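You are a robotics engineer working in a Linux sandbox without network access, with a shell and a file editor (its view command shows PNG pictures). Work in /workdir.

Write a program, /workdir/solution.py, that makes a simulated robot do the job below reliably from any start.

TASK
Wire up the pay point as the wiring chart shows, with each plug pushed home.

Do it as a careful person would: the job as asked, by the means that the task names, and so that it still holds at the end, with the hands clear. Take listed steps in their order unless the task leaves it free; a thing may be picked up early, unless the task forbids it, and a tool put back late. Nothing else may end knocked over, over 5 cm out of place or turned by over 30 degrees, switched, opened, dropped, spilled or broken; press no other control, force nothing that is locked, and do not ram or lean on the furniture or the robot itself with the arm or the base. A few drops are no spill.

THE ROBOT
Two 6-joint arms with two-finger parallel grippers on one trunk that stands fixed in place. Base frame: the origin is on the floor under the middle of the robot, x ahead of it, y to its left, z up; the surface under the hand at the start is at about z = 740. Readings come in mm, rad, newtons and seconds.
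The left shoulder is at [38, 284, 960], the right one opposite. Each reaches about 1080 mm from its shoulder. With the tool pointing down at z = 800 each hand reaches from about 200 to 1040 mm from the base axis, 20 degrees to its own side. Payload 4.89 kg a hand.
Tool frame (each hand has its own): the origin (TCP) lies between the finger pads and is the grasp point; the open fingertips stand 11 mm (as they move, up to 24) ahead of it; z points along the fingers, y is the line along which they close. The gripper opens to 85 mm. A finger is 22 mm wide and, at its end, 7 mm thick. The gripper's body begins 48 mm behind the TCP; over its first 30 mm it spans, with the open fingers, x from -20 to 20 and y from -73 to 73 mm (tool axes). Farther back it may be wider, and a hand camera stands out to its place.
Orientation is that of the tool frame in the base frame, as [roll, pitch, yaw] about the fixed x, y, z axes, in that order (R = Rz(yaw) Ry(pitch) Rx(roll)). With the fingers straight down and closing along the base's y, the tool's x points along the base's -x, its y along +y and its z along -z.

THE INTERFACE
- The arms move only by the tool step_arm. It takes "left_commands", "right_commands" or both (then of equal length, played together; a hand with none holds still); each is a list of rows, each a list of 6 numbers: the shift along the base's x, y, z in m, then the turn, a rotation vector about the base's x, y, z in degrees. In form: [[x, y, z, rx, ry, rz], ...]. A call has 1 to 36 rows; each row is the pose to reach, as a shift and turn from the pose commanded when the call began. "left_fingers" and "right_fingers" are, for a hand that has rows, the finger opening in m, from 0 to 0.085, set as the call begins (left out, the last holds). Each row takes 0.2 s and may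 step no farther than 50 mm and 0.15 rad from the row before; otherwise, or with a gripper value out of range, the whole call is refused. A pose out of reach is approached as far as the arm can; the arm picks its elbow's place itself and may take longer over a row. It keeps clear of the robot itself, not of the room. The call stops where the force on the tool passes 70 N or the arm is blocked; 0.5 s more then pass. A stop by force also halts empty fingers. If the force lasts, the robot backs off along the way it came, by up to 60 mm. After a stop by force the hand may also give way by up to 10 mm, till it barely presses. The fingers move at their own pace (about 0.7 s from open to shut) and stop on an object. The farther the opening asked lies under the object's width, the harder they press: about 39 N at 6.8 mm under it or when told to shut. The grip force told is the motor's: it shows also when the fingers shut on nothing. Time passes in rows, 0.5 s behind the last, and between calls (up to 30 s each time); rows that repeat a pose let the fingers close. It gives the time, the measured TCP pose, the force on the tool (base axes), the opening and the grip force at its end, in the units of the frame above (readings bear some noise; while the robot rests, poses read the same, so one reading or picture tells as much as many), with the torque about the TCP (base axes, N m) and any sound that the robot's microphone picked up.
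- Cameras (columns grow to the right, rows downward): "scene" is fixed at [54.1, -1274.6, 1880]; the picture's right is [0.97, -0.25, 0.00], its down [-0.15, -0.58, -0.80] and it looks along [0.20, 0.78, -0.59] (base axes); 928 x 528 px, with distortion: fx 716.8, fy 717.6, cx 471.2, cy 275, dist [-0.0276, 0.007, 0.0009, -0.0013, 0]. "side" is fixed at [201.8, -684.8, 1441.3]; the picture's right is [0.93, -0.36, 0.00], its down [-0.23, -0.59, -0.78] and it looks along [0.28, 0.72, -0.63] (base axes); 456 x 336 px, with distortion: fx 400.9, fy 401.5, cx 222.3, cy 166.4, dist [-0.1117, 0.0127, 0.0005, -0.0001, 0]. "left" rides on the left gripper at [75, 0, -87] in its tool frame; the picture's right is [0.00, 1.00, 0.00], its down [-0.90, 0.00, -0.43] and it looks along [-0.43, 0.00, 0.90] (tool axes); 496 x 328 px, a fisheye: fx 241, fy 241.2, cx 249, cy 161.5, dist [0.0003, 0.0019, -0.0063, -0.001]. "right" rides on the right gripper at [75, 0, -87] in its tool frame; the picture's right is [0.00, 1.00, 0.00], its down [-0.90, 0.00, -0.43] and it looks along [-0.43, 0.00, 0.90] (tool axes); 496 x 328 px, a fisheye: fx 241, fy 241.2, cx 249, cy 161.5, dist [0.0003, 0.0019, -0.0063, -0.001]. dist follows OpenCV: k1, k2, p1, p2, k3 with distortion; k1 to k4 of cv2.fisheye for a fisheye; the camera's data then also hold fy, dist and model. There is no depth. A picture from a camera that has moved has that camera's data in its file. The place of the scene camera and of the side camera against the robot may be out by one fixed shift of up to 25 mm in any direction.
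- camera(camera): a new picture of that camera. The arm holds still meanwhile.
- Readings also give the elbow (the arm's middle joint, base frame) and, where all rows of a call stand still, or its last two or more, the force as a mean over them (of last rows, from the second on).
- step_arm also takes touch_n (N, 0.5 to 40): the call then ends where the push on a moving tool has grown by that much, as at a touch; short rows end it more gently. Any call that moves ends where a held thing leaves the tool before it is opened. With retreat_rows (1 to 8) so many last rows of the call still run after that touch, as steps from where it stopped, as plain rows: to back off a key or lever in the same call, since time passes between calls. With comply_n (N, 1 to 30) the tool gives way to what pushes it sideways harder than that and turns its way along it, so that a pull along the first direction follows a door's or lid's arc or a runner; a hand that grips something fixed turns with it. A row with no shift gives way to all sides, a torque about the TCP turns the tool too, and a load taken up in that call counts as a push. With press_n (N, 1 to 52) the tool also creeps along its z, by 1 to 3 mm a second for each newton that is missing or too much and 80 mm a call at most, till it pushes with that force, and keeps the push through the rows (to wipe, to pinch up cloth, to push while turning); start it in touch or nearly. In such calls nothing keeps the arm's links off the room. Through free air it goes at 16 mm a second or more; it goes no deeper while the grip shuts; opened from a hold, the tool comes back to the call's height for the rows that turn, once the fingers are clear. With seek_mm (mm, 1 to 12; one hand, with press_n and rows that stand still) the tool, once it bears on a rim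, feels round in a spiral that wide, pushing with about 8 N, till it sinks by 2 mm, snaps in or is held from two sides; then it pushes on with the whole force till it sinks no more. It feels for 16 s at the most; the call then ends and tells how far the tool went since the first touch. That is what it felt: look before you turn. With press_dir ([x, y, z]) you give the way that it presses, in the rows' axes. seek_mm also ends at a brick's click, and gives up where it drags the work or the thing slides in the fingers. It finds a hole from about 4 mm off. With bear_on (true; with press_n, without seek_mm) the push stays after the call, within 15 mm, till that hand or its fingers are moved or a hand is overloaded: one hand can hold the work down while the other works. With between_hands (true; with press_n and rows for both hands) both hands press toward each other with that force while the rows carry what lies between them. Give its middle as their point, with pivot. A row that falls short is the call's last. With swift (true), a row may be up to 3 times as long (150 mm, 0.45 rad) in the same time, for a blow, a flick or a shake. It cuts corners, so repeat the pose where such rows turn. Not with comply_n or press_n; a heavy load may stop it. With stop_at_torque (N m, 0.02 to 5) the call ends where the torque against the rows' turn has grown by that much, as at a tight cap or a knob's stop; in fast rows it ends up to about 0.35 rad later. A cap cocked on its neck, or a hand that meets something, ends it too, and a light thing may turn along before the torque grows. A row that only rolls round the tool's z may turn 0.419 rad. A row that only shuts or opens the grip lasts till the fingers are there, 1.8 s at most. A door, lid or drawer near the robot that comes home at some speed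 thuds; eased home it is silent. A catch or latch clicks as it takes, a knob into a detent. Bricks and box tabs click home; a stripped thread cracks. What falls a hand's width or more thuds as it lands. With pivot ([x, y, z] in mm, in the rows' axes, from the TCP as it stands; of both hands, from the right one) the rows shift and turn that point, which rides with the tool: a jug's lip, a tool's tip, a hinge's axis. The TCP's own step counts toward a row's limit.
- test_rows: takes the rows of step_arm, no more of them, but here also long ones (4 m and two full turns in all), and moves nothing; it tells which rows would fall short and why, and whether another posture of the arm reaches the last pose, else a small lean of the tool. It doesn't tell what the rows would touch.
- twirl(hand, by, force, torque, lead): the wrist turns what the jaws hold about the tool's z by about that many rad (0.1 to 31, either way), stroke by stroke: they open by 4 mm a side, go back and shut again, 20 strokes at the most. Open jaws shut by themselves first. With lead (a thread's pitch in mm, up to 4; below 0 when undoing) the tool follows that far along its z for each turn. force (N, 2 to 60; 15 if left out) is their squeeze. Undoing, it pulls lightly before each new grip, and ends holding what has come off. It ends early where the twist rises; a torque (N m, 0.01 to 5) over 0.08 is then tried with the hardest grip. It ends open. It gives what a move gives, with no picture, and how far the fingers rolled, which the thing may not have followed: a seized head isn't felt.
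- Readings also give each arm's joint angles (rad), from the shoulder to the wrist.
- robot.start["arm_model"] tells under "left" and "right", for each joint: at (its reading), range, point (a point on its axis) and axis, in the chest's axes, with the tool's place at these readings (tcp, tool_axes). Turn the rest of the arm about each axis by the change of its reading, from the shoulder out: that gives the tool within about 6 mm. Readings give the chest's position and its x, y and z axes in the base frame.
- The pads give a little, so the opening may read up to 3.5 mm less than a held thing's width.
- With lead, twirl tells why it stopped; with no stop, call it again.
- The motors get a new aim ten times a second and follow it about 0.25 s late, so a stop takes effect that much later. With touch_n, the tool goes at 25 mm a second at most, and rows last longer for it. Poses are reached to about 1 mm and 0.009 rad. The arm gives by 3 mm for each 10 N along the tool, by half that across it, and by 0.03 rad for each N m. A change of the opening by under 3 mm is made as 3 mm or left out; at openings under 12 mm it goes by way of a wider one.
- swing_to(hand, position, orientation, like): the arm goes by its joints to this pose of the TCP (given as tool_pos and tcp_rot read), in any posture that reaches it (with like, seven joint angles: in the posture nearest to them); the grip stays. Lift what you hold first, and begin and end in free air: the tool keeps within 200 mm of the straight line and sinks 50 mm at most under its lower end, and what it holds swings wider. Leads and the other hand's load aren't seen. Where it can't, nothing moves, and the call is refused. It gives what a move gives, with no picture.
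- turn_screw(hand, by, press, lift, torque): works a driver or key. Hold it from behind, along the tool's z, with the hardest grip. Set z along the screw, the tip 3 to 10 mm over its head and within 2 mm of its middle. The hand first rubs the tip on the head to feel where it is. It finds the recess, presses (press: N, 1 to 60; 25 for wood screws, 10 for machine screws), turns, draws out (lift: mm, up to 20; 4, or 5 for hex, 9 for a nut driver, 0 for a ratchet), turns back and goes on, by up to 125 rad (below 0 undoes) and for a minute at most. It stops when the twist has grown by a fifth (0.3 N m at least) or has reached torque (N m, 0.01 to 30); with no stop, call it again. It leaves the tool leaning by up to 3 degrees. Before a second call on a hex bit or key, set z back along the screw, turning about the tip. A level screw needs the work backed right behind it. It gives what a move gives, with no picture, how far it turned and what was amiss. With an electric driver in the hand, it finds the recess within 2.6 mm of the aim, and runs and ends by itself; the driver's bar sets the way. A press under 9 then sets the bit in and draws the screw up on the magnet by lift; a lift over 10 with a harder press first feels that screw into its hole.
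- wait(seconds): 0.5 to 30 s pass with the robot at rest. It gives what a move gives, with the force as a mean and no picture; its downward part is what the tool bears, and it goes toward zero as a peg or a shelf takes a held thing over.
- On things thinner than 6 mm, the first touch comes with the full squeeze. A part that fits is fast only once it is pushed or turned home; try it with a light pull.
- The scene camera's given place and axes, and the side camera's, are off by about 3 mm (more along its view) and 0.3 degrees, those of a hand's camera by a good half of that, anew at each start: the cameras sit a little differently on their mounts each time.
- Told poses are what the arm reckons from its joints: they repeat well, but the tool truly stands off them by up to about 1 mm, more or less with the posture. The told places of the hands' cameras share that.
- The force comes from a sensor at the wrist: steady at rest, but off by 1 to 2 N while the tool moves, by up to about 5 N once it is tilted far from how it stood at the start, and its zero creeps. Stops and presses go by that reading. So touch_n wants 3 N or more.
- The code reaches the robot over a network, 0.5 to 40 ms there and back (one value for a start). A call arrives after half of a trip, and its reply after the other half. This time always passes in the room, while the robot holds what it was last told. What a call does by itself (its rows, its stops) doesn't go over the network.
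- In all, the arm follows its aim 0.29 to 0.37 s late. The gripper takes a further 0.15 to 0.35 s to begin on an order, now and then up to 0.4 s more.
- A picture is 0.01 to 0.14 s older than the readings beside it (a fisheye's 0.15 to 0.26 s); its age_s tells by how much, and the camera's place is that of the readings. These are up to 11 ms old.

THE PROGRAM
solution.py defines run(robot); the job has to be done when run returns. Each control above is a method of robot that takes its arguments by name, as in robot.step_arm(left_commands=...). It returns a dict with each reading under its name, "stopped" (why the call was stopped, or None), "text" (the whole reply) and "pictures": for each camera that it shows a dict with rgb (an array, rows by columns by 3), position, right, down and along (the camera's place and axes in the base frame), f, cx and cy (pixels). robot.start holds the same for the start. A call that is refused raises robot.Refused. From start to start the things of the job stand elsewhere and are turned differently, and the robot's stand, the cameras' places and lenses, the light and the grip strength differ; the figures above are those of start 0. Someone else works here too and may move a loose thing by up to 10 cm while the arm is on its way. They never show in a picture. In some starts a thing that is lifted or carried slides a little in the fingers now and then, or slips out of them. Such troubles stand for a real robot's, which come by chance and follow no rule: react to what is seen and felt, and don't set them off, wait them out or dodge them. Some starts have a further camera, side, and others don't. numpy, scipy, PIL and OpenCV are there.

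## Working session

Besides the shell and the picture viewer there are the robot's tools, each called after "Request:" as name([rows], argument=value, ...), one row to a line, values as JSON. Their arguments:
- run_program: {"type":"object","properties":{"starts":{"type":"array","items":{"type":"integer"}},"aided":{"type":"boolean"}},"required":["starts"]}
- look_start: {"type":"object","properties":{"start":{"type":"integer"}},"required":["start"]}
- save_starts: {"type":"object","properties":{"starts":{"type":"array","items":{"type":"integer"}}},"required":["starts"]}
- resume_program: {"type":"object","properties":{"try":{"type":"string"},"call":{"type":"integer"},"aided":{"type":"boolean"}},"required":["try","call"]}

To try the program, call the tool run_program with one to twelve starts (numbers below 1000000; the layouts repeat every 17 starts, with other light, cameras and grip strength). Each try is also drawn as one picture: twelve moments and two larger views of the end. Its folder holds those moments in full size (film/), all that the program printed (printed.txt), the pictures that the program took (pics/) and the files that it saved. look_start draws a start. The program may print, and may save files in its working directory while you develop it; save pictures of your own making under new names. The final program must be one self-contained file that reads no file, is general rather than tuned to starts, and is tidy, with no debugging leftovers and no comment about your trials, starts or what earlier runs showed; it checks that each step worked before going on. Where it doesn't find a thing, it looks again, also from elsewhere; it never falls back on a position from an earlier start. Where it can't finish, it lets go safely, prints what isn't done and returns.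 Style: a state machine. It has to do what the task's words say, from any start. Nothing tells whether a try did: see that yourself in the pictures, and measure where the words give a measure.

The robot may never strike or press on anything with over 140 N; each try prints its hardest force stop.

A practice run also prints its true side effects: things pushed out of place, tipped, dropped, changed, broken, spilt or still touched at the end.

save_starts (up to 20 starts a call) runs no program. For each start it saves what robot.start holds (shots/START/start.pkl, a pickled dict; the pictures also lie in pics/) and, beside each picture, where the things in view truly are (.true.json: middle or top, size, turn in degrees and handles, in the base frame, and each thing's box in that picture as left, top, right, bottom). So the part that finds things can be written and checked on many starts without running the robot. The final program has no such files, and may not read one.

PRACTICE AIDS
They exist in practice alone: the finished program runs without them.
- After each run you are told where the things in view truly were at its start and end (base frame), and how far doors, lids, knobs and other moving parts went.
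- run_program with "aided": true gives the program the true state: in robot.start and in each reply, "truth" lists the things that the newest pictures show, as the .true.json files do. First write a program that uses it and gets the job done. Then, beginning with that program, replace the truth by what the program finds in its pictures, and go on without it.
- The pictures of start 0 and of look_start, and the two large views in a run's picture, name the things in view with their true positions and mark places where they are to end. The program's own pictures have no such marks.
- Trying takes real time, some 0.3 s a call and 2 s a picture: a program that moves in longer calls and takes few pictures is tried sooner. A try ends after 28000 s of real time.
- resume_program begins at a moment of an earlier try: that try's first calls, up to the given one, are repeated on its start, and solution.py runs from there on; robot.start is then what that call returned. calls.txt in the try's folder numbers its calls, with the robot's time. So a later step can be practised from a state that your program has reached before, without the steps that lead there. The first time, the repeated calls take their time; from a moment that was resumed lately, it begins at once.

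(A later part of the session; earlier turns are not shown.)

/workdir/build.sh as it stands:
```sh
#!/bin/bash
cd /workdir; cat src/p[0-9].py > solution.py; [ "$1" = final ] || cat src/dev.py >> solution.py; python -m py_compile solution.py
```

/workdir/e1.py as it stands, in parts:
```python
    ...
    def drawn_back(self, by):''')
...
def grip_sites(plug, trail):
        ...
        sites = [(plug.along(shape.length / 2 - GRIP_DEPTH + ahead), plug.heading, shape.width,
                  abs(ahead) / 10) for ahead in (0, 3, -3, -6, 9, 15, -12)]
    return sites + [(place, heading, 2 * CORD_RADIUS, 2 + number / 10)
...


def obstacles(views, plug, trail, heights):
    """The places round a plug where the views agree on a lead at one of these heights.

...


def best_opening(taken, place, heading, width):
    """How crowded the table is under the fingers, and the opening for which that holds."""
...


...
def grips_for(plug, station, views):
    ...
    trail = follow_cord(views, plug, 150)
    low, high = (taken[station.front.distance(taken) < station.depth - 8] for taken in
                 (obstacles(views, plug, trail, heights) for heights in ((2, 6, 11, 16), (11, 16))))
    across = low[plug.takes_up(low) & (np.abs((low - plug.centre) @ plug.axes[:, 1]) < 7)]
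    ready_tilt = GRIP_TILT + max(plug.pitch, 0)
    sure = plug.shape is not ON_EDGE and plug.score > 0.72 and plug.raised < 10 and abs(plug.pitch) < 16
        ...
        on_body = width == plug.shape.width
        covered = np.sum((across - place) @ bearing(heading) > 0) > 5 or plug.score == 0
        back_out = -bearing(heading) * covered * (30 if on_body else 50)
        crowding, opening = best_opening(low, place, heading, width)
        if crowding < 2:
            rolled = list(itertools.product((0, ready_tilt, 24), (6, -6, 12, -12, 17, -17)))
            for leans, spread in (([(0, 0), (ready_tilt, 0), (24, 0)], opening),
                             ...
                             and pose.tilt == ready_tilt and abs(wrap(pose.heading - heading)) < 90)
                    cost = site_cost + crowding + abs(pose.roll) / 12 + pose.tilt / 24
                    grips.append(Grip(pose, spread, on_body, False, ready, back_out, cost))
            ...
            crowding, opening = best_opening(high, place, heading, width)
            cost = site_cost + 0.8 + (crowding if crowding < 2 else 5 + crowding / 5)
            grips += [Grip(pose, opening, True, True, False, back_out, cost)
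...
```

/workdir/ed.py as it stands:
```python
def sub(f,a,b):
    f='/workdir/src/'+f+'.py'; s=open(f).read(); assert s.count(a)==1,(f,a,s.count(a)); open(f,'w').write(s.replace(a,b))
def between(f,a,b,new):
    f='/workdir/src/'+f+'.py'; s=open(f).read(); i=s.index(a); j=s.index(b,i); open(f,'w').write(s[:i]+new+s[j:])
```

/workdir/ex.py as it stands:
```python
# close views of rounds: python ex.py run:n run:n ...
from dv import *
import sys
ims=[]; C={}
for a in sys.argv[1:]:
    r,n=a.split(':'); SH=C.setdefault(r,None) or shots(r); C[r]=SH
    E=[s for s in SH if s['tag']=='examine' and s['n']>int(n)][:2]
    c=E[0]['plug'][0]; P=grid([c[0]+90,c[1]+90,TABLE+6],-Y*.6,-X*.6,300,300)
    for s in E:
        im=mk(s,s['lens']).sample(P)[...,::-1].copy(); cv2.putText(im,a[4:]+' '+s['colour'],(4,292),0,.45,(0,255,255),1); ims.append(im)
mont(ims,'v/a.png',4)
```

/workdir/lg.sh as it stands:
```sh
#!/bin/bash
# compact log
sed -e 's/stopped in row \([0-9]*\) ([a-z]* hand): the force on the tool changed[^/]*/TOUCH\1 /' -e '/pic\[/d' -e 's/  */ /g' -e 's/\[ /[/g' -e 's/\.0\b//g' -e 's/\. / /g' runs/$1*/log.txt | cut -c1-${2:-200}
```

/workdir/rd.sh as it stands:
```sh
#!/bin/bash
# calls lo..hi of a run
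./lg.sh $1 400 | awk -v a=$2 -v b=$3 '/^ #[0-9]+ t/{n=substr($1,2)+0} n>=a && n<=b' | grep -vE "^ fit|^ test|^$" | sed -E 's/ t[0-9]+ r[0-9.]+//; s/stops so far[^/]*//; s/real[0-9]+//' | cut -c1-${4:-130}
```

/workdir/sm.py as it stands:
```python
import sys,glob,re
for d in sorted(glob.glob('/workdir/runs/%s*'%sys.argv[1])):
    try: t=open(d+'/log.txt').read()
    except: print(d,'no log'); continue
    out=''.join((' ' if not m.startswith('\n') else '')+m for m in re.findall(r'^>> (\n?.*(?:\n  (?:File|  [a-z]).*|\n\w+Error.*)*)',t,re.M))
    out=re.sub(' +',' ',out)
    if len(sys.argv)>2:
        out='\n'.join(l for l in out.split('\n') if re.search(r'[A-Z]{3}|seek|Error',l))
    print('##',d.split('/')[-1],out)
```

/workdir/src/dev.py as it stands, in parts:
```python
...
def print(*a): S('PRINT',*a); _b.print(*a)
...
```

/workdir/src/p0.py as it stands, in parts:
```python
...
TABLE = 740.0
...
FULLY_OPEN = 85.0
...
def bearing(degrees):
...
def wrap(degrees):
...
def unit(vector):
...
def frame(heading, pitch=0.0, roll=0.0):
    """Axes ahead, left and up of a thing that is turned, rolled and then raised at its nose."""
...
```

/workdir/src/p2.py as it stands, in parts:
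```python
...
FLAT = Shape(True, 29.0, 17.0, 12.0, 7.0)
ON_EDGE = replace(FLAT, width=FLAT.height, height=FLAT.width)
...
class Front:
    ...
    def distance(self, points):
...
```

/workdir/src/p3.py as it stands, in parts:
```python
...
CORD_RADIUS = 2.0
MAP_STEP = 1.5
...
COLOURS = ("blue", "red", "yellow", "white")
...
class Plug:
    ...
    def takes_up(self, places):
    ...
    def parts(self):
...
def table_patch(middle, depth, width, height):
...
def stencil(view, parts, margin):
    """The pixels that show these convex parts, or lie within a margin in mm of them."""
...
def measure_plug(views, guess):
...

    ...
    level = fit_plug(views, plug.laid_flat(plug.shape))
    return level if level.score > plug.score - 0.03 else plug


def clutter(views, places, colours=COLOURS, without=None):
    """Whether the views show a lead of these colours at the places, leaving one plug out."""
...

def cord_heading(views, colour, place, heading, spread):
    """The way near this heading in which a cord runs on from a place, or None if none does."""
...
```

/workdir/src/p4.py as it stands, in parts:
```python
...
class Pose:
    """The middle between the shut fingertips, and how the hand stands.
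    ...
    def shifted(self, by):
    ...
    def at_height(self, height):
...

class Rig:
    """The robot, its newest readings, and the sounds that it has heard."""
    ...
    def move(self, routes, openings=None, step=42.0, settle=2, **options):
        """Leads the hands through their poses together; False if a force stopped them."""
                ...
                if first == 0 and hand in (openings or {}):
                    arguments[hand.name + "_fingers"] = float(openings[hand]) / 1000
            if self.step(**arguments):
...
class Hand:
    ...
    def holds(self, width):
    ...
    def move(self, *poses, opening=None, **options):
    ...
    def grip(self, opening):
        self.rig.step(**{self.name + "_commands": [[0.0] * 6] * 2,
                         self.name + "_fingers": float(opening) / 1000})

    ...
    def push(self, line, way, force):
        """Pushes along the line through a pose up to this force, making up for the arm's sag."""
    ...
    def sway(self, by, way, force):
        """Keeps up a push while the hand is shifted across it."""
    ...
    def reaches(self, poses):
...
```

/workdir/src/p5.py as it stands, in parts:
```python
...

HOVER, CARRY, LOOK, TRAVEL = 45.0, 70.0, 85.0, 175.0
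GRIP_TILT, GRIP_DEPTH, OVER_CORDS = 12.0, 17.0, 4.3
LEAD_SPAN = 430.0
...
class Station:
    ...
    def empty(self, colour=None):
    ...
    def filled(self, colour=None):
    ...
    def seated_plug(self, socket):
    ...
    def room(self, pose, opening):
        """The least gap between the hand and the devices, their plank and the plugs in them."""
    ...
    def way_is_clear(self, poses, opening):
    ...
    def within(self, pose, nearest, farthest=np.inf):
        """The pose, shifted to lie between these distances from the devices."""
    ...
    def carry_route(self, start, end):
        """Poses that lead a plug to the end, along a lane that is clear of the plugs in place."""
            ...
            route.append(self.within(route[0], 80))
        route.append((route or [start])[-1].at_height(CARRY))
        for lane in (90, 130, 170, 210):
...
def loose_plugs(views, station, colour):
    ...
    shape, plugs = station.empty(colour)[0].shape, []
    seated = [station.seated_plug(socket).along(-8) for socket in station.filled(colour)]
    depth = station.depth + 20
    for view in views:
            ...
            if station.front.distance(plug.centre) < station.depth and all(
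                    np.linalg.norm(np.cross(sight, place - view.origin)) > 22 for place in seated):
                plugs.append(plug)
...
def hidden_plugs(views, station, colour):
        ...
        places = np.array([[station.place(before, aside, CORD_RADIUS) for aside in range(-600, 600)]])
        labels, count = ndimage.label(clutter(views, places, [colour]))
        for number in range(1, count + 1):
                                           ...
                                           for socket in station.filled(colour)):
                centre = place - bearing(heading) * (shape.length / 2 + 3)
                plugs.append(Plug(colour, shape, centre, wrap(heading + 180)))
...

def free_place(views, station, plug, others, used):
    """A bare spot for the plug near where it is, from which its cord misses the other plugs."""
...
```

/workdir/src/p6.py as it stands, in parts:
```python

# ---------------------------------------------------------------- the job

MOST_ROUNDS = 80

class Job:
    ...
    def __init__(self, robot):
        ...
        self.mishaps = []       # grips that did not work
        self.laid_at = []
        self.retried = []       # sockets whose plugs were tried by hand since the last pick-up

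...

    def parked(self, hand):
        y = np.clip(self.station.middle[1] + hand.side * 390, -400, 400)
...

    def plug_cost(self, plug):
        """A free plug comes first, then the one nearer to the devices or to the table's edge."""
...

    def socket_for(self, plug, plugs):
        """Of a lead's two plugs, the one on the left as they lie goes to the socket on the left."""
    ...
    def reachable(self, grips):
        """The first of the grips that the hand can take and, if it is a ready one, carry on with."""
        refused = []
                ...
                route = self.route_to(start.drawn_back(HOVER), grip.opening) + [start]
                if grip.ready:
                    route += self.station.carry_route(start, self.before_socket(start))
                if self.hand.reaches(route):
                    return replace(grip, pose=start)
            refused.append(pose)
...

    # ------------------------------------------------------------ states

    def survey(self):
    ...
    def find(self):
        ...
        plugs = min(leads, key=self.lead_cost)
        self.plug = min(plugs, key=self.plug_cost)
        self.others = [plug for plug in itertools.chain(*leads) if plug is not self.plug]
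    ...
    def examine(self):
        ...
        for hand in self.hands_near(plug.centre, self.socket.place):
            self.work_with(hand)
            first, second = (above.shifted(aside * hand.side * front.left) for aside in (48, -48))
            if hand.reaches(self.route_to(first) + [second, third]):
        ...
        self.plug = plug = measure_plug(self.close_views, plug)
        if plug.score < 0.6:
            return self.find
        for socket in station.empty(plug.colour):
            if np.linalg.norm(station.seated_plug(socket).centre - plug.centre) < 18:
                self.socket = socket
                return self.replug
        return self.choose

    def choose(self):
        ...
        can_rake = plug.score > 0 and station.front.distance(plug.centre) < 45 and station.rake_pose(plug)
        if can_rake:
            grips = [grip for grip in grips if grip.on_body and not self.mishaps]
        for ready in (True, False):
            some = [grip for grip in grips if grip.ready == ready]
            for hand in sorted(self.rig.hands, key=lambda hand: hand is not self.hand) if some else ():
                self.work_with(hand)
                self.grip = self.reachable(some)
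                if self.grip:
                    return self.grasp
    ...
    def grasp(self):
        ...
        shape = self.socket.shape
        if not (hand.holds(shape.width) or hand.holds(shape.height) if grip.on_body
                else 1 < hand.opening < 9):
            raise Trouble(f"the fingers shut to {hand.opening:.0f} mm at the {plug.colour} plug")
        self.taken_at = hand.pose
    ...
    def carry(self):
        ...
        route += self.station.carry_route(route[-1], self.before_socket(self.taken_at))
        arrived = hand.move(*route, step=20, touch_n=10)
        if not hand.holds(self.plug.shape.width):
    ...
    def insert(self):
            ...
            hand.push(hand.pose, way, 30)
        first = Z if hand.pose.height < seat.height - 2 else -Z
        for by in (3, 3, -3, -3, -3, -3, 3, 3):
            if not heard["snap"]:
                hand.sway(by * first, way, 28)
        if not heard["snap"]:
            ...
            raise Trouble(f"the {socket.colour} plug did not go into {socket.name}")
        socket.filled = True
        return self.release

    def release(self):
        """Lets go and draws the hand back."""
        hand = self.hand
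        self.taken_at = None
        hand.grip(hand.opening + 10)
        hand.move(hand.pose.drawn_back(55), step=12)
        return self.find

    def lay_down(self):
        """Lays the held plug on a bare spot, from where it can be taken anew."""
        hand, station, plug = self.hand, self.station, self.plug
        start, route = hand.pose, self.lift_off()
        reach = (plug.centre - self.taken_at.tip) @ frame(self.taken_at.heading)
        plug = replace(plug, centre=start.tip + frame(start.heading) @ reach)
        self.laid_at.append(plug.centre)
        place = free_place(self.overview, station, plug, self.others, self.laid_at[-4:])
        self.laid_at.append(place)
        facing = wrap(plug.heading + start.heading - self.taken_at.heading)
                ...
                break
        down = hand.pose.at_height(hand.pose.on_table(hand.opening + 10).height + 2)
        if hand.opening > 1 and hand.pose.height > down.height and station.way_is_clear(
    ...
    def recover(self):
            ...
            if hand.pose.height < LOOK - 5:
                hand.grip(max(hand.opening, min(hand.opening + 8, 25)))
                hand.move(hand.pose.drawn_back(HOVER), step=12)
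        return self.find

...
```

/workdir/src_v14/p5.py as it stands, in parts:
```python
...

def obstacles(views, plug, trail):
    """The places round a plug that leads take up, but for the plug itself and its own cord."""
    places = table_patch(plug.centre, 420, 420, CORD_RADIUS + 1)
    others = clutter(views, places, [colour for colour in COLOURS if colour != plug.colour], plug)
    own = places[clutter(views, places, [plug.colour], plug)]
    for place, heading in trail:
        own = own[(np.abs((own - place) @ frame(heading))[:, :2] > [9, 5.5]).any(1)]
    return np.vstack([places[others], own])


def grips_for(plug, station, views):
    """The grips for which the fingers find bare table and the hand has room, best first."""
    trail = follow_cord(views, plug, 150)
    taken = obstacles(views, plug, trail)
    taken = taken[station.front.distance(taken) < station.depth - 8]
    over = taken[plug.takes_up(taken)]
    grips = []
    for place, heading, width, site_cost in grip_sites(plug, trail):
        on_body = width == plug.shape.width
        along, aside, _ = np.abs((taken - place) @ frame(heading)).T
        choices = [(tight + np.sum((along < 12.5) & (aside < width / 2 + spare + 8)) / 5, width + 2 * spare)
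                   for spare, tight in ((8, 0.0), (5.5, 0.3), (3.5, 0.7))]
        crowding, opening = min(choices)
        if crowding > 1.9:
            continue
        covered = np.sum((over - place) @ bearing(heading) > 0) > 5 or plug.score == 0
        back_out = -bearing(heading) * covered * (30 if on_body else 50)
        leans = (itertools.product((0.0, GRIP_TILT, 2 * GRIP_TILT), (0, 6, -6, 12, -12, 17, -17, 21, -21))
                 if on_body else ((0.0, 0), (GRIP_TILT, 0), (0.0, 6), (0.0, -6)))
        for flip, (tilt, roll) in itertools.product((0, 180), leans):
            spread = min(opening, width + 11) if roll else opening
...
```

```bash
cd /workdir && for r in 014 015; do python sm.py $r | grep -oE "[a-z]+ \([-0-9,]+\).*ins [^P]*" | grep -vE "ins 30\* " | grep ready | sed -E 's/\([-0-9,]+\) [0-9.]+ ->//; s/err\([^)]*\) -?[0-9]+ //; s/ready //; s/ c[0-9.]+.*inhand\([^)]*\)/ =>/; s/views[0-9] //; s/ o[0-9]+//; s/ ins r.*//; s/ ins [bwy].*//; s/SW SW/SW2/g; s/SW2 SW2/SW4/g; s/SW4 SW4/SW8/' | cut -c1-120; echo; done
```

```text
yellow hub 0.87 pitch-10 L d15 (-90,12,0) => -2,-9 ins 30 WIGGLE 40* z0,0
white dev 0.88 pitch0 L d16 (-101,12,0) => 0,7 ins 30 seek 30 WIGGLE 40 - z-5,11 
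yellow hub 0.79 pitch-11 L d15 (-108,12,0) => 0,-12 ins 30 WIGGLE 40* z0,0
yellow hub 0.88 pitch-7 L d15 (45,12,0) => 1,-7 ins 30 WIGGLE 40* z0,0
blue dev 0.91 pitch0 R d17 (69,12,-12) => 2,0 ins 30 WIGGLE* z1,-2
white dev 0.89 pitch0 L d16 (-95,12,6) => -1,0 ins 30 WIGGLE* z0,-1
red hub 0.86 pitch-11 L d12 (113,12,0) => -6,-11 ins 30 WIGGLE 40* z1,-4
white dev 0.87 pitch0 L d16 (-60,12,6) => -1,0 ins 30 WIGGLE 40* z0,0
yellow hub 0.89 pitch-14 L d15 (80,12,0) => -2,-14 ins 30 WIGGLE 40 - z4,-14 
white dev 0.85 pitch-13 L d16 (-101,12,0) => 0,-13 ins 30 WIGGLE 40* z0,-1
white dev 0.87 pitch0 L d17 (-127,12,12) => -2,0 ins 30 WIGGLE 40* z0,0

red dev 0.87 pitch0 L d15 (115,12,0) => 0,10 ins 30 SW8 40 - z-4,9 
white dev 0.76 RAISED(9.9,4.4) pitch10 L d13 (-110,16,0) => 0,16 ins 30 seek 30 SW8 40 - z-2,34 
yellow hub 0.83 pitch-7 R d15 (78,12,0) => 2,-7 ins 30 SW8 40 - z-3,-5 
yellow dev 0.85 pitch0 R d15 (119,12,0) => -44,9 ins 30 seek 30 SW8 40 - z-4,9 
yellow dev 0.84 pitch6 R d15 (-8,12,0) => 12,14 ins 30 seek 30 SW8 40 - z-7,49 
yellow dev 0.79 pitch18 R d18 (74,12,0) => -52,25 ins 30 SW8 40 - z-1,61 
yellow dev 0.85 pitch0 R d15 (24,12,0) => 0,0 ins 30 SW8 40 - z-4,0 
yellow dev 0.78 pitch-10 R d15 (119,12,0) => -15,-9 ins 30 SW8 40 - z-5,-25 
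white dev 0.85 pitch0 R d16 (-106,12,0) => 0,13 ins 30 seek 30 SW8 40 - z-3,7 
white dev 0.86 pitch0 L d16 (-116,12,6) => -1,0 ins 30 SW* z0,0
blue hub 0.90 pitch0 R d16 (52,12,0) => 0,-10 ins 30 SW* z3,-8
yellow hub 0.90 pitch0 R d15 (-103,12,0) => 0,-11 ins 30 SW* z1,-4
red hub 0.91 pitch0 R d15 (54,12,0) => -33,-13 ins 30 SW2* z1,-4
red hub 0.89 RAISED(2.0,-4.2) pitch-8 R d15 (-11,12,0) => -56,-14 ins 30 SW2* z2,-5
blue dev 0.91 pitch0 R d16 (109,12,0) => 0,14 ins 30 seek 30 SW2* z-3,9
white hub 0.85 pitch0 L d22 (-95,12,0) => 0,-12 ins 30 seek 30 SW8 40 - z2,-55 
white dev 0.84 RAISED(1.7,-7.4) pitch-15 L d15 (-67,12,0) => 0,2 ins 30 seek 30* z-1,3
yellow hub 0.89 pitch0 L d15 (-108,12,0) => -1,-13 ins 30 SW4* z1,-4
yellow dev 0.86 pitch0 R d15 (-32,12,0) => 1,9 ins 30 SW8 40 - z-6,15 
red hub 0.86 pitch-1 R d15 (-101,12,0) => 3,-13 ins 30 SW2* z2,-5
blue dev 0.89 pitch-3 R d16 (67,12,0) => 1,5 ins 30 seek 30* z-2,4
blue hub 0.90 pitch0 L d23 (84,12,12) => -2,1 ins 30 SW4 SW2* z1,-2
white dev 0.77 RAISED(-0.9,10.5) pitch0 L d16 (85,22,0) => 0,13 ins 30 SW8 40 - z-3,58 
white hub 0.78 pitch0 R d16 (66,12,0) => 1,0 ins 30 seek 30 SW8 40 - z-6,-38 
yellow dev 0.86 pitch0 R d15 (34,12,0) => 19,-6 ins 4 30 SW8 40 - z-9,-27 
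blue dev 0.90 pitch0 R d16 (54,12,0) => 0,10 ins 30 seek 30 SW8 40 - z-14,34 
yellow dev 0.86 pitch0 R d15 (-105,12,0) => -18,10 ins 30 SW8 40 - z-10,29 
yellow hub 0.87 pitch-2 R d15 (-23,12,0) => 2,-12 ins 30 SW2* z0,0
blue dev 0.90 pitch0 R d17 (65,12,-12) => 2,0 ins 30 SW* z0,0
yellow hub 0.87 pitch0 L d15 (-91,12,0) => 0,-13 ins 30 SW2* z1,-4
red hub 0.85 pitch0 R d15 (126,12,0) => 0,-13 ins 30 SW8 40 - z10,-71 
blue dev 0.90 pitch0 R d17 (68,12,-12) => 2,0 ins 30 SW2* z-1,1
white dev 0.86 RAISED(1.4,-13.8) pitch-12 L d15 (-103,12,0) => 0,10 ins 30 seek 30 SW8 40 - z-8,18 
yellow dev 0.85 pitch0 R d15 (-64,12,0) => 0,9 ins 30 SW8 40 - z-4,9 
yellow dev 0.87 pitch-2 R d15 (-7,12,0) => 1,8 ins 30 seek 30 SW2* z-1,4
yellow hub 0.89 RAISED(3.7,-11.9) pitch-18 L d14 (77,12,0) => 1,-6 ins 30 SW* z2,-5
red dev 0.89 pitch0 L d15 (82,12,0) => 14,13 ins 30 SW8 40 - z-8,47 
red hub 0.89 pitch0 L d15 (93,12,0) => -22,-9 ins 30 SW* z1,-4
blue dev 0.89 pitch0 R d16 (111,12,-6) => 2,10 ins 30 seek 30 SW2 SW* z-3,8
white hub 0.85 pitch0 L d16 (-86,12,0) => 0,-11 ins 30 SW8 40* z1,-4
yellow hub 0.87 pitch-6 L d12 (70,12,0) => -1,-13 ins 30 SW2* z1,-3
blue dev 0.89 pitch0 R d16 (-33,12,6) => -1,0 ins 30 seek 30 SW2* z-1,3
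blue dev 0.87 pitch-9 R d16 (-121,12,0) => -1,6 ins 30 seek 30* z-3,7
yellow dev 0.88 pitch0 R d15 (-91,12,0) => -1,10 ins 30 SW8 40 - z-5,48 
white hub 0.87 RAISED(2.8,-14.5) pitch-18 R d14 (-97,12,0) => -1,-13 ins 30 SW2* z3,-8
yellow dev 0.85 pitch13 R d15 (-74,12,0) => 2,22 ins 30 SW8 40 - z-2,54 
yellow dev 0.80 pitch15 R d15 (-36,12,0) => 0,14 ins 30 SW8 40 - z1,52 
yellow dev 0.84 pitch15 R d15 (-56,12,0) => 4,22 ins 30 SW8 40 - z-2,53 
red hub 0.87 pitch-2 R d15 (-95,12,0) => -2,-14 ins 30 seek 30 SW8 40 - z4,-15 
yellow dev 0.88 pitch0 R d15 (-16,12,0) => -1,11 ins 30 SW8 40 - z-9,45 
yellow dev 0.83 pitch13 R d15 (-43,12,0) => 0,13 ins 30 SW8 40 - z-2,48 
yellow dev 0.84 pitch15 R d15 (-62,12,0) => -2,15 ins 30 SW8 40 - z-1,52 
blue dev 0.91 pitch0 R d17 (74,12,-12) => 2,0 ins 30 SW* z0,-1
yellow hub 0.84 pitch0 R d15 (-53,12,0) => -20,-10 ins 30 SW* z2,-5
blue dev 0.88 pitch0 R d16 (122,12,0) => 0,5 ins 30 seek 30* z0,0
white hub 0.82 pitch0 L d16 (-118,12,0) => -1,-13 ins 30 seek 30 SW2* z3,-9
```

```bash
cd /workdir && cat t11.py mk3.py; python - <<'E'
import pickle,numpy as np
R=pickle.load(open('r11.pkl','rb')); print(len(R),R[0])
E
```

```text
from dv import *
import pickle,multiprocessing as mp
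D=pickle.load(open('tri015.pkl','rb'))
def one(i):
    c=D[i]; V=[tv(s) for s in c['shots']]; a=c['shots'][0]; g=Plug(a['colour'],SHAPE[a['colour']],a['plug'][0],a['plug'][1]); t=c['true']
    p=measure_plug(V,g); f=fit_plug(V,fit_plug(V,p,free=True),free=True); l=fit_plug(V,p.laid_flat(p.shape))
    return i,g.colour[0],p.shape is ON_EDGE,t['tilt']-90,t['centre'][2]-TABLE-p.shape.height/2,f.pitch,f.raised,f.roll,f.score,l.score,errs(f,[t])[:3]
R=mp.Pool(2).map(one,range(0,len(D)))
pickle.dump(R,open('r11.pkl','wb'))
import matplotlib; matplotlib.use('Agg'); import matplotlib.pyplot as plt
fig,ax=plt.subplots(1,3,figsize=(15,5)); col=dict(b='b',r='r',y='orange',w='gray')
for r in R:
    if r[2]: continue
    m='o' if r[8]>.82 else 'x'
    ax[0].plot(r[3],r[5],m,c=col[r[1]],ms=4); ax[1].plot(r[4],r[6],m,c=col[r[1]],ms=4); ax[2].plot(r[3],r[8]-r[9],m,c=col[r[1]],ms=4)
for a,t in zip(ax,('pitch','raised','score gain')): a.grid(); a.set_title(t)
ax[0].set_xlim(-30,30);ax[0].set_ylim(-30,30);ax[1].set_xlim(-2,14);ax[1].set_ylim(-4,14);ax[2].set_ylim(-.02,.1);ax[2].set_xlim(-30,30)
plt.tight_layout(); plt.savefig('v/a.png',dpi=80)
# cache triples of close views with a true plug near the guess
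from dv import *
import glob,pickle,sys
out=[]
for d in sorted(glob.glob('runs/%s_start*'%sys.argv[1])):
    r=d.split('/')[-1]; SH=shots(r); last=None; i=0
    while i<len(SH)-2:
        T=SH[i:i+3]
        if not all(s['tag']=='examine' for s in T): i+=1; continue
        i+=3; a=T[0]; g=a['plug']; P=[t for s in T for t in s['truth'] if t['name']==a['colour']+' plug']
        if not P: continue
        t=min(P,key=lambda t:np.linalg.norm(np.array(t['centre'])-g[0]))
        if np.linalg.norm(np.array(t['centre'])-g[0])>30 or t['centre'][2]<744 or t['centre'][2]>775: continue
        key=(a['colour'],tuple(np.round(np.array(t['centre'])/4)))
        if key==last: continue
        last=key; out.append(dict(run=r,n=a['n'],shots=T,true=t))
print(len(out)); pickle.dump(out,open('tri%s.pkl'%sys.argv[1],'wb'))
293 (0, 'w', False, 0, 0.0, np.float64(-2.465617011657984), np.float64(-0.6573299155729728), np.float64(6.159390423776833), np.float64(0.879825474895453), np.float64(0.8655703375392392), array([ 0.59691748,  0.66319616, -0.59317265]))
```

```bash
cd /workdir && python - <<'E'
import pickle,numpy as np
R=[r for r in pickle.load(open('r11.pkl','rb')) if not r[2] and r[8]>.72 and abs(r[3])<=20 and r[4]<10]
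c=np.array([r[1] for r in R]); A=np.array([r[3:10] for r in R],float); tp,th,fp,fh,fr,fs,ls=A.T
print(len(R),(abs(tp)>=5).sum())
for k in 'bwry':
    m=(c==k)&(abs(tp)<1.5)&(th<.6); print(k,m.sum(),'pitch %.1f+-%.1f raised %.1f+-%.1f roll %.1f+-%.1f'%(fp[m].mean(),fp[m].std(),fh[m].mean(),fh[m].std(),fr[m].mean(),fr[m].std()), np.percentile(fh[m],[90,100]).round(1))
def ev(name,e):
    d=abs(e-tp); m=abs(tp)>=4
    print('%-34s rms %.1f  >4: %d >5: %d >7: %d  (level >4: %d; pitched >5: %d of %d)'%(name,np.sqrt((d**2).mean()),(d>4).sum(),(d>5).sum(),(d>7).sum(),(d[~m]>4).sum(),(d[m]>5).sum(),m.sum()))
ev('old',np.where(fs-ls>.03,fp,0))
flat=(c=='b')|(c=='w')
for b in (0,3):
  for th_ in (.6,.9,1.2,1.5):
    for g in (1,1.25):
        ev('b%d t%.1f g%.2f'%(b,th_,g),np.where(fh>th_,g*(fp+b*flat),0))
for b in (0,3):
  for k in (4,5,6,8):
    for h0 in (0,.3,.6):
      ev('clip b%d k%d h%.1f'%(b,k,h0),np.clip(1.25*(fp+b*flat),-k*np.maximum(fh-h0,0),k*np.maximum(fh-h0,0)))
for r in sorted(R,key=lambda r:r[3]):
    if abs(r[3])>=4: print(r[1],int(r[3]),'%.0f|%.0f %.1f;'%(r[4],r[5],r[6]),end=' ')
E
```

```text
202 43
b 34 pitch -2.1+-2.8 raised 0.3+-0.8 roll -1.3+-3.5 [0.8 4.2]
w 42 pitch -3.8+-3.3 raised -0.1+-1.0 roll -3.2+-10.9 [1.  2.2]
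r 25 pitch -0.2+-2.5 raised 0.3+-0.7 roll -0.5+-4.7 [1.1 1.8]
y 38 pitch 0.6+-3.4 raised 0.7+-1.5 roll 1.4+-7.0 [1.8 8.5]
old                                rms 6.7  >4: 32 >5: 31 >7: 18  (level >4: 2; pitched >5: 29 of 47)
b0 t0.6 g1.00                      rms 6.4  >4: 34 >5: 28 >7: 13  (level >4: 15; pitched >5: 17 of 47)
b0 t0.6 g1.25                      rms 7.3  >4: 40 >5: 30 >7: 21  (level >4: 23; pitched >5: 14 of 47)
b0 t0.9 g1.00                      rms 6.2  >4: 25 >5: 21 >7: 11  (level >4: 6; pitched >5: 17 of 47)
b0 t0.9 g1.25                      rms 7.1  >4: 30 >5: 21 >7: 14  (level >4: 13; pitched >5: 14 of 47)
b0 t1.2 g1.00                      rms 6.1  >4: 23 >5: 19 >7: 10  (level >4: 4; pitched >5: 17 of 47)
b0 t1.2 g1.25                      rms 7.0  >4: 25 >5: 18 >7: 12  (level >4: 8; pitched >5: 14 of 47)
b0 t1.5 g1.00                      rms 6.2  >4: 24 >5: 21 >7: 11  (level >4: 3; pitched >5: 19 of 47)
b0 t1.5 g1.25                      rms 7.0  >4: 25 >5: 18 >7: 13  (level >4: 7; pitched >5: 15 of 47)
b3 t0.6 g1.00                      rms 6.5  >4: 35 >5: 27 >7: 12  (level >4: 11; pitched >5: 22 of 47)
b3 t0.6 g1.25                      rms 7.3  >4: 45 >5: 26 >7: 13  (level >4: 24; pitched >5: 14 of 47)
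b3 t0.9 g1.00                      rms 6.4  >4: 30 >5: 25 >7: 11  (level >4: 6; pitched >5: 22 of 47)
b3 t0.9 g1.25                      rms 7.2  >4: 35 >5: 21 >7: 12  (level >4: 14; pitched >5: 14 of 47)
b3 t1.2 g1.00                      rms 6.3  >4: 29 >5: 24 >7: 11  (level >4: 5; pitched >5: 22 of 47)
b3 t1.2 g1.25                      rms 7.1  >4: 31 >5: 19 >7: 11  (level >4: 10; pitched >5: 14 of 47)
b3 t1.5 g1.00                      rms 6.4  >4: 29 >5: 24 >7: 12  (level >4: 4; pitched >5: 23 of 47)
b3 t1.5 g1.25                      rms 7.2  >4: 30 >5: 19 >7: 11  (level >4: 8; pitched >5: 15 of 47)
clip b0 k4 h0.0                    rms 5.3  >4: 36 >5: 23 >7: 13  (level >4: 12; pitched >5: 17 of 47)
clip b0 k4 h0.3                    rms 5.1  >4: 35 >5: 25 >7: 15  (level >4: 9; pitched >5: 22 of 47)
clip b0 k4 h0.6                    rms 5.0  >4: 32 >5: 28 >7: 19  (level >4: 6; pitched >5: 25 of 47)
clip b0 k5 h0.0                    rms 5.8  >4: 34 >5: 19 >7: 12  (level >4: 16; pitched >5: 12 of 47)
clip b0 k5 h0.3                    rms 5.5  >4: 32 >5: 21 >7: 13  (level >4: 10; pitched >5: 16 of 47)
clip b0 k5 h0.6                    rms 5.3  >4: 31 >5: 23 >7: 16  (level >4: 7; pitched >5: 20 of 47)
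clip b0 k6 h0.0                    rms 6.3  >4: 32 >5: 20 >7: 14  (level >4: 18; pitched >5: 12 of 47)
clip b0 k6 h0.3                    rms 6.0  >4: 30 >5: 20 >7: 12  (level >4: 13; pitched >5: 14 of 47)
clip b0 k6 h0.6                    rms 5.7  >4: 29 >5: 20 >7: 13  (level >4: 9; pitched >5: 17 of 47)
clip b0 k8 h0.0                    rms 6.8  >4: 40 >5: 27 >7: 16  (level >4: 25; pitched >5: 12 of 47)
clip b0 k8 h0.3                    rms 6.5  >4: 30 >5: 20 >7: 12  (level >4: 14; pitched >5: 13 of 47)
clip b0 k8 h0.6                    rms 6.3  >4: 26 >5: 18 >7: 12  (level >4: 10; pitched >5: 14 of 47)
clip b3 k4 h0.0                    rms 5.3  >4: 40 >5: 25 >7: 10  (level >4: 13; pitched >5: 18 of 47)
clip b3 k4 h0.3                    rms 5.1  >4: 40 >5: 27 >7: 13  (level >4: 11; pitched >5: 23 of 47)
clip b3 k4 h0.6                    rms 5.1  >4: 38 >5: 30 >7: 17  (level >4: 8; pitched >5: 26 of 47)
clip b3 k5 h0.0                    rms 5.8  >4: 40 >5: 20 >7: 11  (level >4: 18; pitched >5: 13 of 47)
clip b3 k5 h0.3                    rms 5.5  >4: 37 >5: 23 >7: 10  (level >4: 12; pitched >5: 17 of 47)
clip b3 k5 h0.6                    rms 5.3  >4: 36 >5: 25 >7: 13  (level >4: 9; pitched >5: 21 of 47)
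clip b3 k6 h0.0                    rms 6.4  >4: 38 >5: 20 >7: 13  (level >4: 19; pitched >5: 13 of 47)
clip b3 k6 h0.3                    rms 6.0  >4: 36 >5: 22 >7: 11  (level >4: 14; pitched >5: 15 of 47)
clip b3 k6 h0.6                    rms 5.7  >4: 34 >5: 23 >7: 10  (level >4: 11; pitched >5: 18 of 47)
clip b3 k8 h0.0                    rms 6.9  >4: 47 >5: 24 >7: 13  (level >4: 27; pitched >5: 13 of 47)
clip b3 k8 h0.3                    rms 6.7  >4: 37 >5: 21 >7: 11  (level >4: 16; pitched >5: 14 of 47)
clip b3 k8 h0.6                    rms 6.4  >4: 33 >5: 20 >7: 11  (level >4: 12; pitched >5: 15 of 47)
y -20 5|27 5.6; r -18 4|-15 4.5; y -18 4|-12 3.8; w -18 5|-15 2.8; y -16 5|31 3.3; w -16 8|-11 6.1; r -16 4|-13 4.0; w -15 4|-7 1.7; r -15 3|-9 3.1; w -14 7|-15 5.1; b -14 5|-18 5.4; w -12 7|-10 4.3; w -12 3|-14 1.4; y -11 3|20 3.5; w -11 3|-9 1.5; r -11 3|-7 5.1; r -10 2|-6 3.5; w -9 3|7 1.9; b -9 3|-10 3.1; r -8 2|-4 2.0; w -8 5|-13 5.4; r -8 2|-5 2.1; y -7 2|10 1.7; r -7 2|-1 2.4; r -7 2|-3 2.1; b -6 2|-4 3.0; y -6 1|-3 0.4; y -6 1|-4 2.1; r -6 2|-6 2.5; r -6 1|2 2.0; w -6 4|18 3.6; b -4 1|-3 1.7; b -4 1|-1 1.4; r -4 1|-2 1.7; y -4 1|-1 1.5; y 6 1|3 1.3; b 10 2|8 2.7; y 13 3|10 3.0; y 13 3|7 2.1; y 13 3|8 1.8; y 15 3|11 2.5; y 15 3|9 2.5; y 15 3|9 2.8; y 16 3|17 3.0; y 16 3|15 3.2; y 16 3|12 2.9; y 18 4|8 2.9; 
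```

```bash
cd /workdir && python sm.py 015_start9 | sed -n '7,8p' | cut -c1-250; ./rd.sh 015_start9 156 162 170; python ex.py 015_start9:143 014_start0:16 014_start3:80 014_start2:230
```

```text
#142 t280 red (464,-61,-20) 1.1 ->hub 0.85 err(-1.2,-1.7,-0.0) -0 pitch0 R BODY d28 o30 (-13,0,0) c1.4 back w2.5 z3.1 PRINT Setback: the fingers shut to 2 mm at the red plug
#162 t310 yellow (439,33,-60) 1.1 ->hub 0.80 err(-0.7,-1.6,0.0) -0 pitch0 R PINCH d52 o20 (-61,0,0) c2.3 w2.9 z-1.1 LAY (434,38) (403,-25) at (385,7,2,-61,0,0) w2.9
 #157 r 10 [461.2 -56 747 ] [-13.7 -0 0 ] F [0 1 1.] w 29.9 ([475, -60, 747], -104, 90) 
 #158 r 8 [461.3 -55.8 741.7] [-13.7 -0 0.1] F [0 0 2.] w 29.9 ([473, -67, 747], -113, 90) TOUCH6 
 #159 r 3 [461.4 -55.6 742.9] [-13.7 -0.1 0 ] F [0 0 0.] w 29.9 ([473, -67, 747], -113, 90) 
 #160 r 2 [461.2 -56.3 743.1] [-13.7 -0 0.2] F [1 2 0.] w 2.5 
>> w2.5 z3.1
>> PRINT Setback: the fingers shut to 2 mm at the red plug
== recover t299 
 #161 r 2 [461.2 -56.4 743 ] [-13.7 -0 -0.3] F [0 0 0.] w 10.4 
 #162 r 6 [461 -56.7 788.1] [-13.7 -0 -0.3] F [-0 -0 -1.] w 10.4 
== find t307 
```

View /workdir/v/a.png

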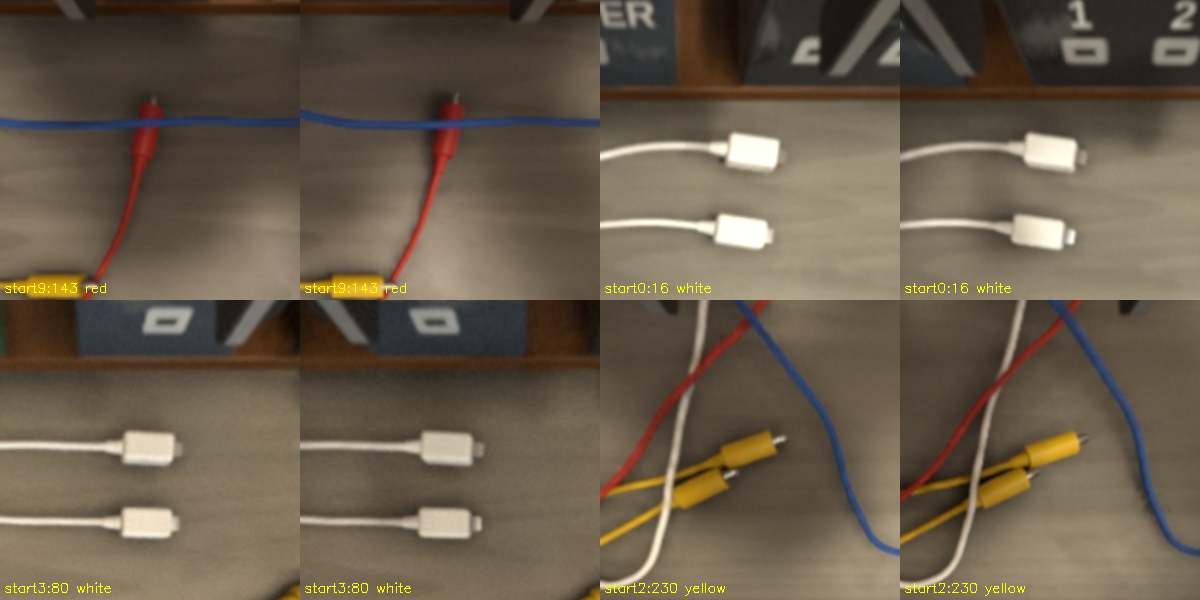

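```bash
cd /workdir && cp -r src src_v15 && cat > e6.py <<'E'
from ed import *
sub('p3','return level if level.score > plug.score - 0.03 else plug','return level if plug.raised < 1.1 or level.score > plug.score else plug')
between('p3','def clutter(','def cord_heading','''def lead_image(view, colour, without=None):
    """Over 1 where the view shows a lead of this colour, leaving one plug out."""
    image = view.amounts[colour] / np.float32(view.cord_level + 0.12 * (colour == "white"))
    if without and colour in (without.colour, "white"):
        image *= ~stencil(view, without.parts(), 2)
    return image


def clutter(views, places, colours=COLOURS, without=None):
    """Whether any of the views shows a lead of these colours at the places."""
    shown = np.zeros(places.shape[:-1], bool)
    for view, colour in itertools.product(views, colours):
        shown |= view.sample(places, lead_image(view, colour, without)) > 1
    return shown


''')
sub('p4','float(openings[hand]) / 1000','finger_order(openings[hand])')
sub('p4','float(opening) / 1000','finger_order(opening)')
sub('p4','class Rig:','''def finger_order(opening):
    return float(np.clip(opening, 0, FULLY_OPEN)) / 1000


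class Rig:''')
sub('p5','HOVER, CARRY, LOOK, TRAVEL = 45.0, 70.0, 85.0, 175.0','HOVER, CARRY, LOOK, TRAVEL, HAUL = 45.0, 70.0, 85.0, 175.0, 250.0')
between('p5','        route.append((route or [start])[-1].at_height(CARRY))','# ------','''        route.append((route or [start])[-1].at_height(max(start.height, CARRY)))
        for lane in (90, 130, 170, 210):
            ends = [self.within(replace(pose, roll=0.0), lane, self.depth - 70)
                    for pose in (route[-1], end.at_height(CARRY))]
            if self.way_is_clear(ends, FLAT.width):
                break
        return route + ends + [end]


''')
sub('p5','''    seated = [station.seated_plug(socket).along(-8) for socket in station.filled(colour)]
''','''    seated = [station.seated_plug(socket).along(-back)
              for socket in station.filled(colour) for back in (5, 32)]
''')
sub('p5','view.origin)) > 22 for place in seated','view.origin)) > 20 for place in seated')
between('p5','        labels, count = ndimage.label(clutter(views, places, [colour]))','                centre = place','''        shown = [ndimage.maximum_filter(clutter([view], places, [colour]), 5) for view in views]
        labels, count = ndimage.label(np.mean(shown, 0) > 0.45)
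        for number in range(1, count + 1):
            place = places[labels == number].mean(0)
            heading = cord_heading(views, colour, place, onto_table, 80)
            if heading is not None and all(np.linalg.norm(socket.place - place) > 70
                                           for socket in station.filled(colour)):
''')
between('p5','def free_place(','# ------','''def swing_risk(station, plug, mate, socket):
    """How badly the lead's other plug may land: a cord that is unrolled swings it outward."""
    apart = mate.centre - plug.centre
    unrolled = (socket.place - plug.centre) @ bearing(plug.heading)
    swing = np.clip(unrolled - 80, 30, 150) if np.linalg.norm(apart) < 120 else 30
    before = station.front.distance(mate.centre + swing * unit(apart))
    return max(before - station.depth + 70, 0) / 12 + max(50 - before, 0) / 50


def free_places(views, station, plug, others, used, span):
    """Bare spots near the plug from which its cord misses the other plugs, the best first.

    They lie within a span of the socket that holds the lead's other end.
    """
    places = table_patch(station.place(station.depth / 2, 0, 0), station.depth, 900, CORD_RADIUS)
    bare = ndimage.distance_transform_edt(~clutter(views, places)) * MAP_STEP
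    before = station.front.distance(places)

    def away_from(place):
        return np.linalg.norm((places - place)[..., :2], axis=-1)

    cost = np.maximum(38 - bare, 0) / 5 + away_from(plug.centre) / 80
    cost += np.maximum(np.abs(places[..., 1]) - max(abs(plug.centre[1]), 170), 0) / 30
    cost += np.maximum(95 - before, 0) / 40 + 100 * ((before < 70) | (before > station.depth - 85))
    cost += sum(2.0 * (away_from(place) < 40) for place in used)
    for other in others:
        ahead, aside, _ = np.moveaxis((places - other.centre) @ frame(plug.heading), -1, 0)
        cost += 1.5 * ((ahead > 0) & (ahead < 140) & (np.abs(aside) < 28))
    for socket in station.filled():
        cost += 5 * (away_from(socket.place) < 95)
    for socket in station.filled(plug.colour):
        cost += np.maximum(away_from(socket.place) - span, 0) / 10
    for _ in range(6):
        place = places[np.unravel_index(cost.argmin(), cost.shape)]
        cost += 50 * (away_from(place) < 60)
        yield place


''')
sub('p5','(0, 3, -3, -6, 9, 15, -12)','(0, 3, -3, -6, 9, 15)')
between('p5','def obstacles(','def best_opening','''def obstacles(views, plug, trail):
    """The places round a plug, each at its greatest height, where the views agree on a lead.

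    The plug itself and its own cord don't count.
    """
    table = table_patch(plug.centre, 380, 380, 0)
    foreign = np.ones((*table.shape[:2], len(COLOURS)), bool)
    for place, heading in trail:
        beside = (np.abs((table - place) @ frame(heading))[..., :2] > [9, 5.5]).any(-1)
        foreign[..., COLOURS.index(plug.colour)] &= beside
    leads = [np.dstack([lead_image(view, colour, plug) for colour in COLOURS]) for view in views]
    sights = [(view.usable & ~stencil(view, plug.parts(), 1)).astype(np.uint8) for view in views]
    tops = np.zeros(table.shape[:2])
    for height in (2, 6, 11, 16, 21, 26, 31, 36, 41):
        places = table + height * Z
        shown = np.array([view.sample(places, lead) > 1 for view, lead in zip(views, leads)]) & foreign
        unseen = np.array([view.sample(places, sight) == 0 for view, sight in zip(views, sights)])
        agreed = (shown | unseen[..., None]).all(0) & (shown.sum(0) > np.digitize(height, (8, 18)))
        tops[agreed.any(-1)] = height
    return (table + tops[..., None] * Z)[tops > 0]


def room_behind(taken, place, heading, width):
    """How far shut fingers can be drawn back along the table before they meet a cord."""
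    along, aside, _ = ((taken - place) @ frame(heading)).T
    in_way = np.sort(-along[(along < -5) & (np.abs(aside) < width / 2 + 10)])
    return max(in_way[3] - 12, 0) if len(in_way) > 3 else np.inf


''')
between('p5','    low, high = (taken[station','    ready_tilt =','''    low = obstacles(views, plug, trail)
    low = low[station.front.distance(low) < station.depth - 8]
    high = low[low[:, 2] > TABLE + 8]
    across = low[plug.takes_up(low) & (np.abs((low - plug.centre) @ frame(plug.heading)[:, 1]) < 7)]
''')
between('p5','        covered = np.sum','        crowding, opening = best_opening(low','''        covered = np.sum((across - place) @ bearing(heading) > 0) > 5 or plug.score == 0
        wanted = covered * (30 if on_body else 50)
        free = min(room_behind(low, place, heading, width), wanted)
        back_out, hampered = -free * bearing(heading), (wanted - free) / 50
''')
sub('p5','cost = site_cost + crowding + abs(pose.roll)','cost = site_cost + hampered + crowding + abs(pose.roll)')
sub('p5','cost = site_cost + 0.8 +','cost = site_cost + hampered + 0.8 +')

sub('p6','MOST_ROUNDS = 80','MOST_ROUNDS = 50')
sub('p6','''        self.laid_at = []
''','''        self.laid_at = []       # where plugs were taken from and laid down
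        self.relaid = Counter()     # how often each lead was laid down since it last went in
''')
between('p6','    def plug_cost(','    def socket_for','''    def plug_cost(self, plug, plugs):
        """A free plug comes first, one whose mate will land well, then one near the devices."""
        risk = sum(swing_risk(self.station, plug, mate, self.socket_for(plug, plugs))
                   for mate in plugs if mate is not plug)
        return (risk + 2 * is_covered(self.overview, plug, COLOURS) - 2 * min(plug.score, 1.0)
                + self.station.front.distance(plug.centre) / 100)

''')
sub('p6','min(plugs, key=self.plug_cost)','min(plugs, key=lambda plug: self.plug_cost(plug, plugs))')
sub('p6','"""The first of the grips that the hand can take and, if it is a ready one, carry on with."""','"""The first of the grips that the hand can take and carry on with."""')
sub('p6','''                if grip.ready:
                    route += self.station.carry_route(start, self.before_socket(start))
                if self.hand.reaches(route):
''','''                end = self.before_socket(start) if grip.ready else start.at_height(CARRY)
                if self.hand.reaches(route + self.station.carry_route(start, end)):
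''')
sub('p6','''    # ------------------------------------------------------------ states
''','''    def lay_routes(self):
        """Bare spots for the held plug, the best first, and routes that bring it over them.

        A plug that hangs over the table's edge is hauled up on the way, one that stands on edge
        is tipped over, and a lead that has been laid down again and again is drawn straight.
        """
        hand, station, front = self.hand, self.station, self.station.front
        start, away, span = hand.pose, self.lift_off(), LEAD_SPAN
        reach = (self.plug.centre - self.taken_at.tip) @ frame(self.taken_at.heading)
        facing = wrap(self.plug.heading + start.heading - self.taken_at.heading)
        plug = replace(self.plug, centre=start.tip + frame(start.heading) @ reach,
                       heading=np.clip(facing, -100, 100))
        self.laid_at.append(plug.centre)
        anchors = [socket.place for socket in station.filled(plug.colour)]
        if plug.score == 0 and front.distance(plug.centre) > station.depth / 2:
            top = replace(start, tip=(anchors or [start.tip])[0]).at_height(HAUL)
            away = [start.at_height(20), station.within(top, 90, 90)]
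            span = np.linalg.norm(start.tip - top.at_height(0).tip) - 40 if anchors else span
            plug = replace(plug, centre=away[-1].tip, heading=facing)
        elif anchors and self.relaid[plug.colour] > 1:
            side = np.sign((self.socket.place - anchors[0]) @ front.left)
            plug = replace(plug, centre=anchors[0] - 150 * front.inward + 380 * side * front.left,
                           heading=80 * side)
        on_edge = plug.shape.flat and hand.holds(ON_EDGE.width)
        rolls = (-1) ** self.rounds * np.array([35, -35, 0] if on_edge else [0])
        headings = (start.heading + plug.heading - facing, start.heading)
        for place in free_places(self.overview, station, plug, self.others, self.laid_at[-4:], span):
            for heading, roll in itertools.product(headings, rolls):
                end = Pose(place - frame(heading) @ reach, heading, start.tilt, roll).at_height(25)
                if station.room(end.at_height(5), FLAT.width + 10) > 3:
                    yield place, away + station.carry_route(away[-1], end)

    # ------------------------------------------------------------ states
''')
sub('p6','''        if plug.score < 0.6:
            return self.find
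        for socket in station.empty(plug.colour):
            if np.linalg.norm(station.seated_plug(socket).centre - plug.centre) < 18:
                self.socket = socket
                return self.replug
        return self.choose
''','''        if plug.score < 0.6:
            return self.find
        for socket in station.sockets:
            if np.linalg.norm(station.seated_plug(socket).along(-10) - plug.centre) < 24:
                self.socket = socket
                return self.replug if socket in station.empty(plug.colour) else self.find
        return self.choose
''')
between('p6','        if can_rake:','                self.work_with(hand)\n                self.grip','''        if can_rake:
            grips = [grip for grip in grips
                     if not grip.pose.roll or grip.on_body and not self.mishaps]
        by_use = sorted(self.rig.hands, key=lambda hand: hand is not self.hand)
        for ready, hands in ((True, by_use), (False, self.hands_near(plug.centre))):
            some = [grip for grip in grips if grip.ready == ready]
            for hand in hands if some else ():
''')
sub('p6','''        if not (hand.holds(shape.width) or hand.holds(shape.height) if grip.on_body
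                else 1 < hand.opening < 9):
''','''        least, most = (shape.height - 2, np.hypot(shape.width, shape.height)) if grip.on_body else (1, 9)
        if not least < hand.opening < most:
''')
sub('p6','arrived = hand.move(*route, step=20, touch_n=10)','arrived = hand.move(*route, step=20, touch_n=min(6 + 2 * self.relaid[self.plug.colour], 14))')
between('p6','        first = Z if','        if not heard["snap"]:\n            hand.move(hand.pose.shifted(-35','''
        def stuck():
            travel = (hand.pose.tip - touched.tip) @ way
            return not heard["snap"] and travel < socket.shape.nose + 2

        first = Z if self.plug.pitch > 3 or hand.pose.height < seat.height - 2 else -Z
        for by in (3, 3, -3, -3, -3, -3):
            if stuck():
                hand.sway(by * first, way, 28)
        if stuck():
            hand.push(hand.pose, way, 40)
''')
sub('p6','''        socket.filled = True
        return self.release''','''        socket.filled, self.relaid[socket.colour] = True, 0
        return self.release''')
between('p6','    def release(self):','        down = hand.pose.at_height','''    def release(self):
        """Lets go and draws the hand back."""
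        self.taken_at = None
        self.hand.grip(self.hand.opening + 10)
        self.withdraw(self.hand)
        return self.find

    def lay_down(self):
        """Lays the held plug on a bare spot, from where it can be taken anew."""
        hand, station = self.hand, self.station
        for place, route in self.lay_routes():
            if hand.reaches(route + [route[-1].at_height(5), route[-1].drawn_back(HOVER)]):
                self.laid_at.append(place)
                hand.move(*route, step=20, touch_n=6)
                break
        self.relaid[self.plug.colour] += 1
''')
sub('p6','''                hand.grip(max(hand.opening, min(hand.opening + 8, 25)))
                hand.move(hand.pose.drawn_back(HOVER), step=12)
''','''                hand.grip(max(hand.opening, min(hand.opening + 8, 25)))
                self.withdraw(hand)
''')
sub('p6','''    def parked(self, hand):''','''    def withdraw(self, hand):
        """Draws an empty hand out from among the cords, opening it wider while one holds it back."""
        out = hand.pose.drawn_back(HOVER)
        upright = replace(out, roll=0.0).at_height(max(out.height + 10, LOOK + 5))
        route = [out, upright] if self.station.way_is_clear([out, upright], hand.opening) else [out]
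        for _ in range(3):
            if hand.move(*[pose for pose in route if pose.height > hand.pose.height], route[-1],
                         step=12, touch_n=7):
                return
            wider = hand.opening + 25
            if self.station.room(hand.pose, wider) > 2:
                hand.grip(wider)

    def parked(self, hand):''')
E
python e6.py && ./build.sh && grep -n "def lay_down" -A16 src/p6.py
```

```text
404:    def lay_down(self):
405-        """Lays the held plug on a bare spot, from where it can be taken anew."""
406-        hand, station = self.hand, self.station
407-        for place, route in self.lay_routes():
408-            if hand.reaches(route + [route[-1].at_height(5), route[-1].drawn_back(HOVER)]):
409-                self.laid_at.append(place)
410-                hand.move(*route, step=20, touch_n=6)
411-                break
412-        self.relaid[self.plug.colour] += 1
413-        down = hand.pose.at_height(hand.pose.on_table(hand.opening + 10).height + 2)
414-        if hand.opening > 1 and hand.pose.height > down.height and station.way_is_clear(
415-                [hand.pose, down], hand.opening):
416-            hand.move(down, step=3, touch_n=4)
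417-        return self.release
418-
419-    def recover(self):
420-        """After a setback: lays down what is held, or lets go, and begins the round anew."""
```

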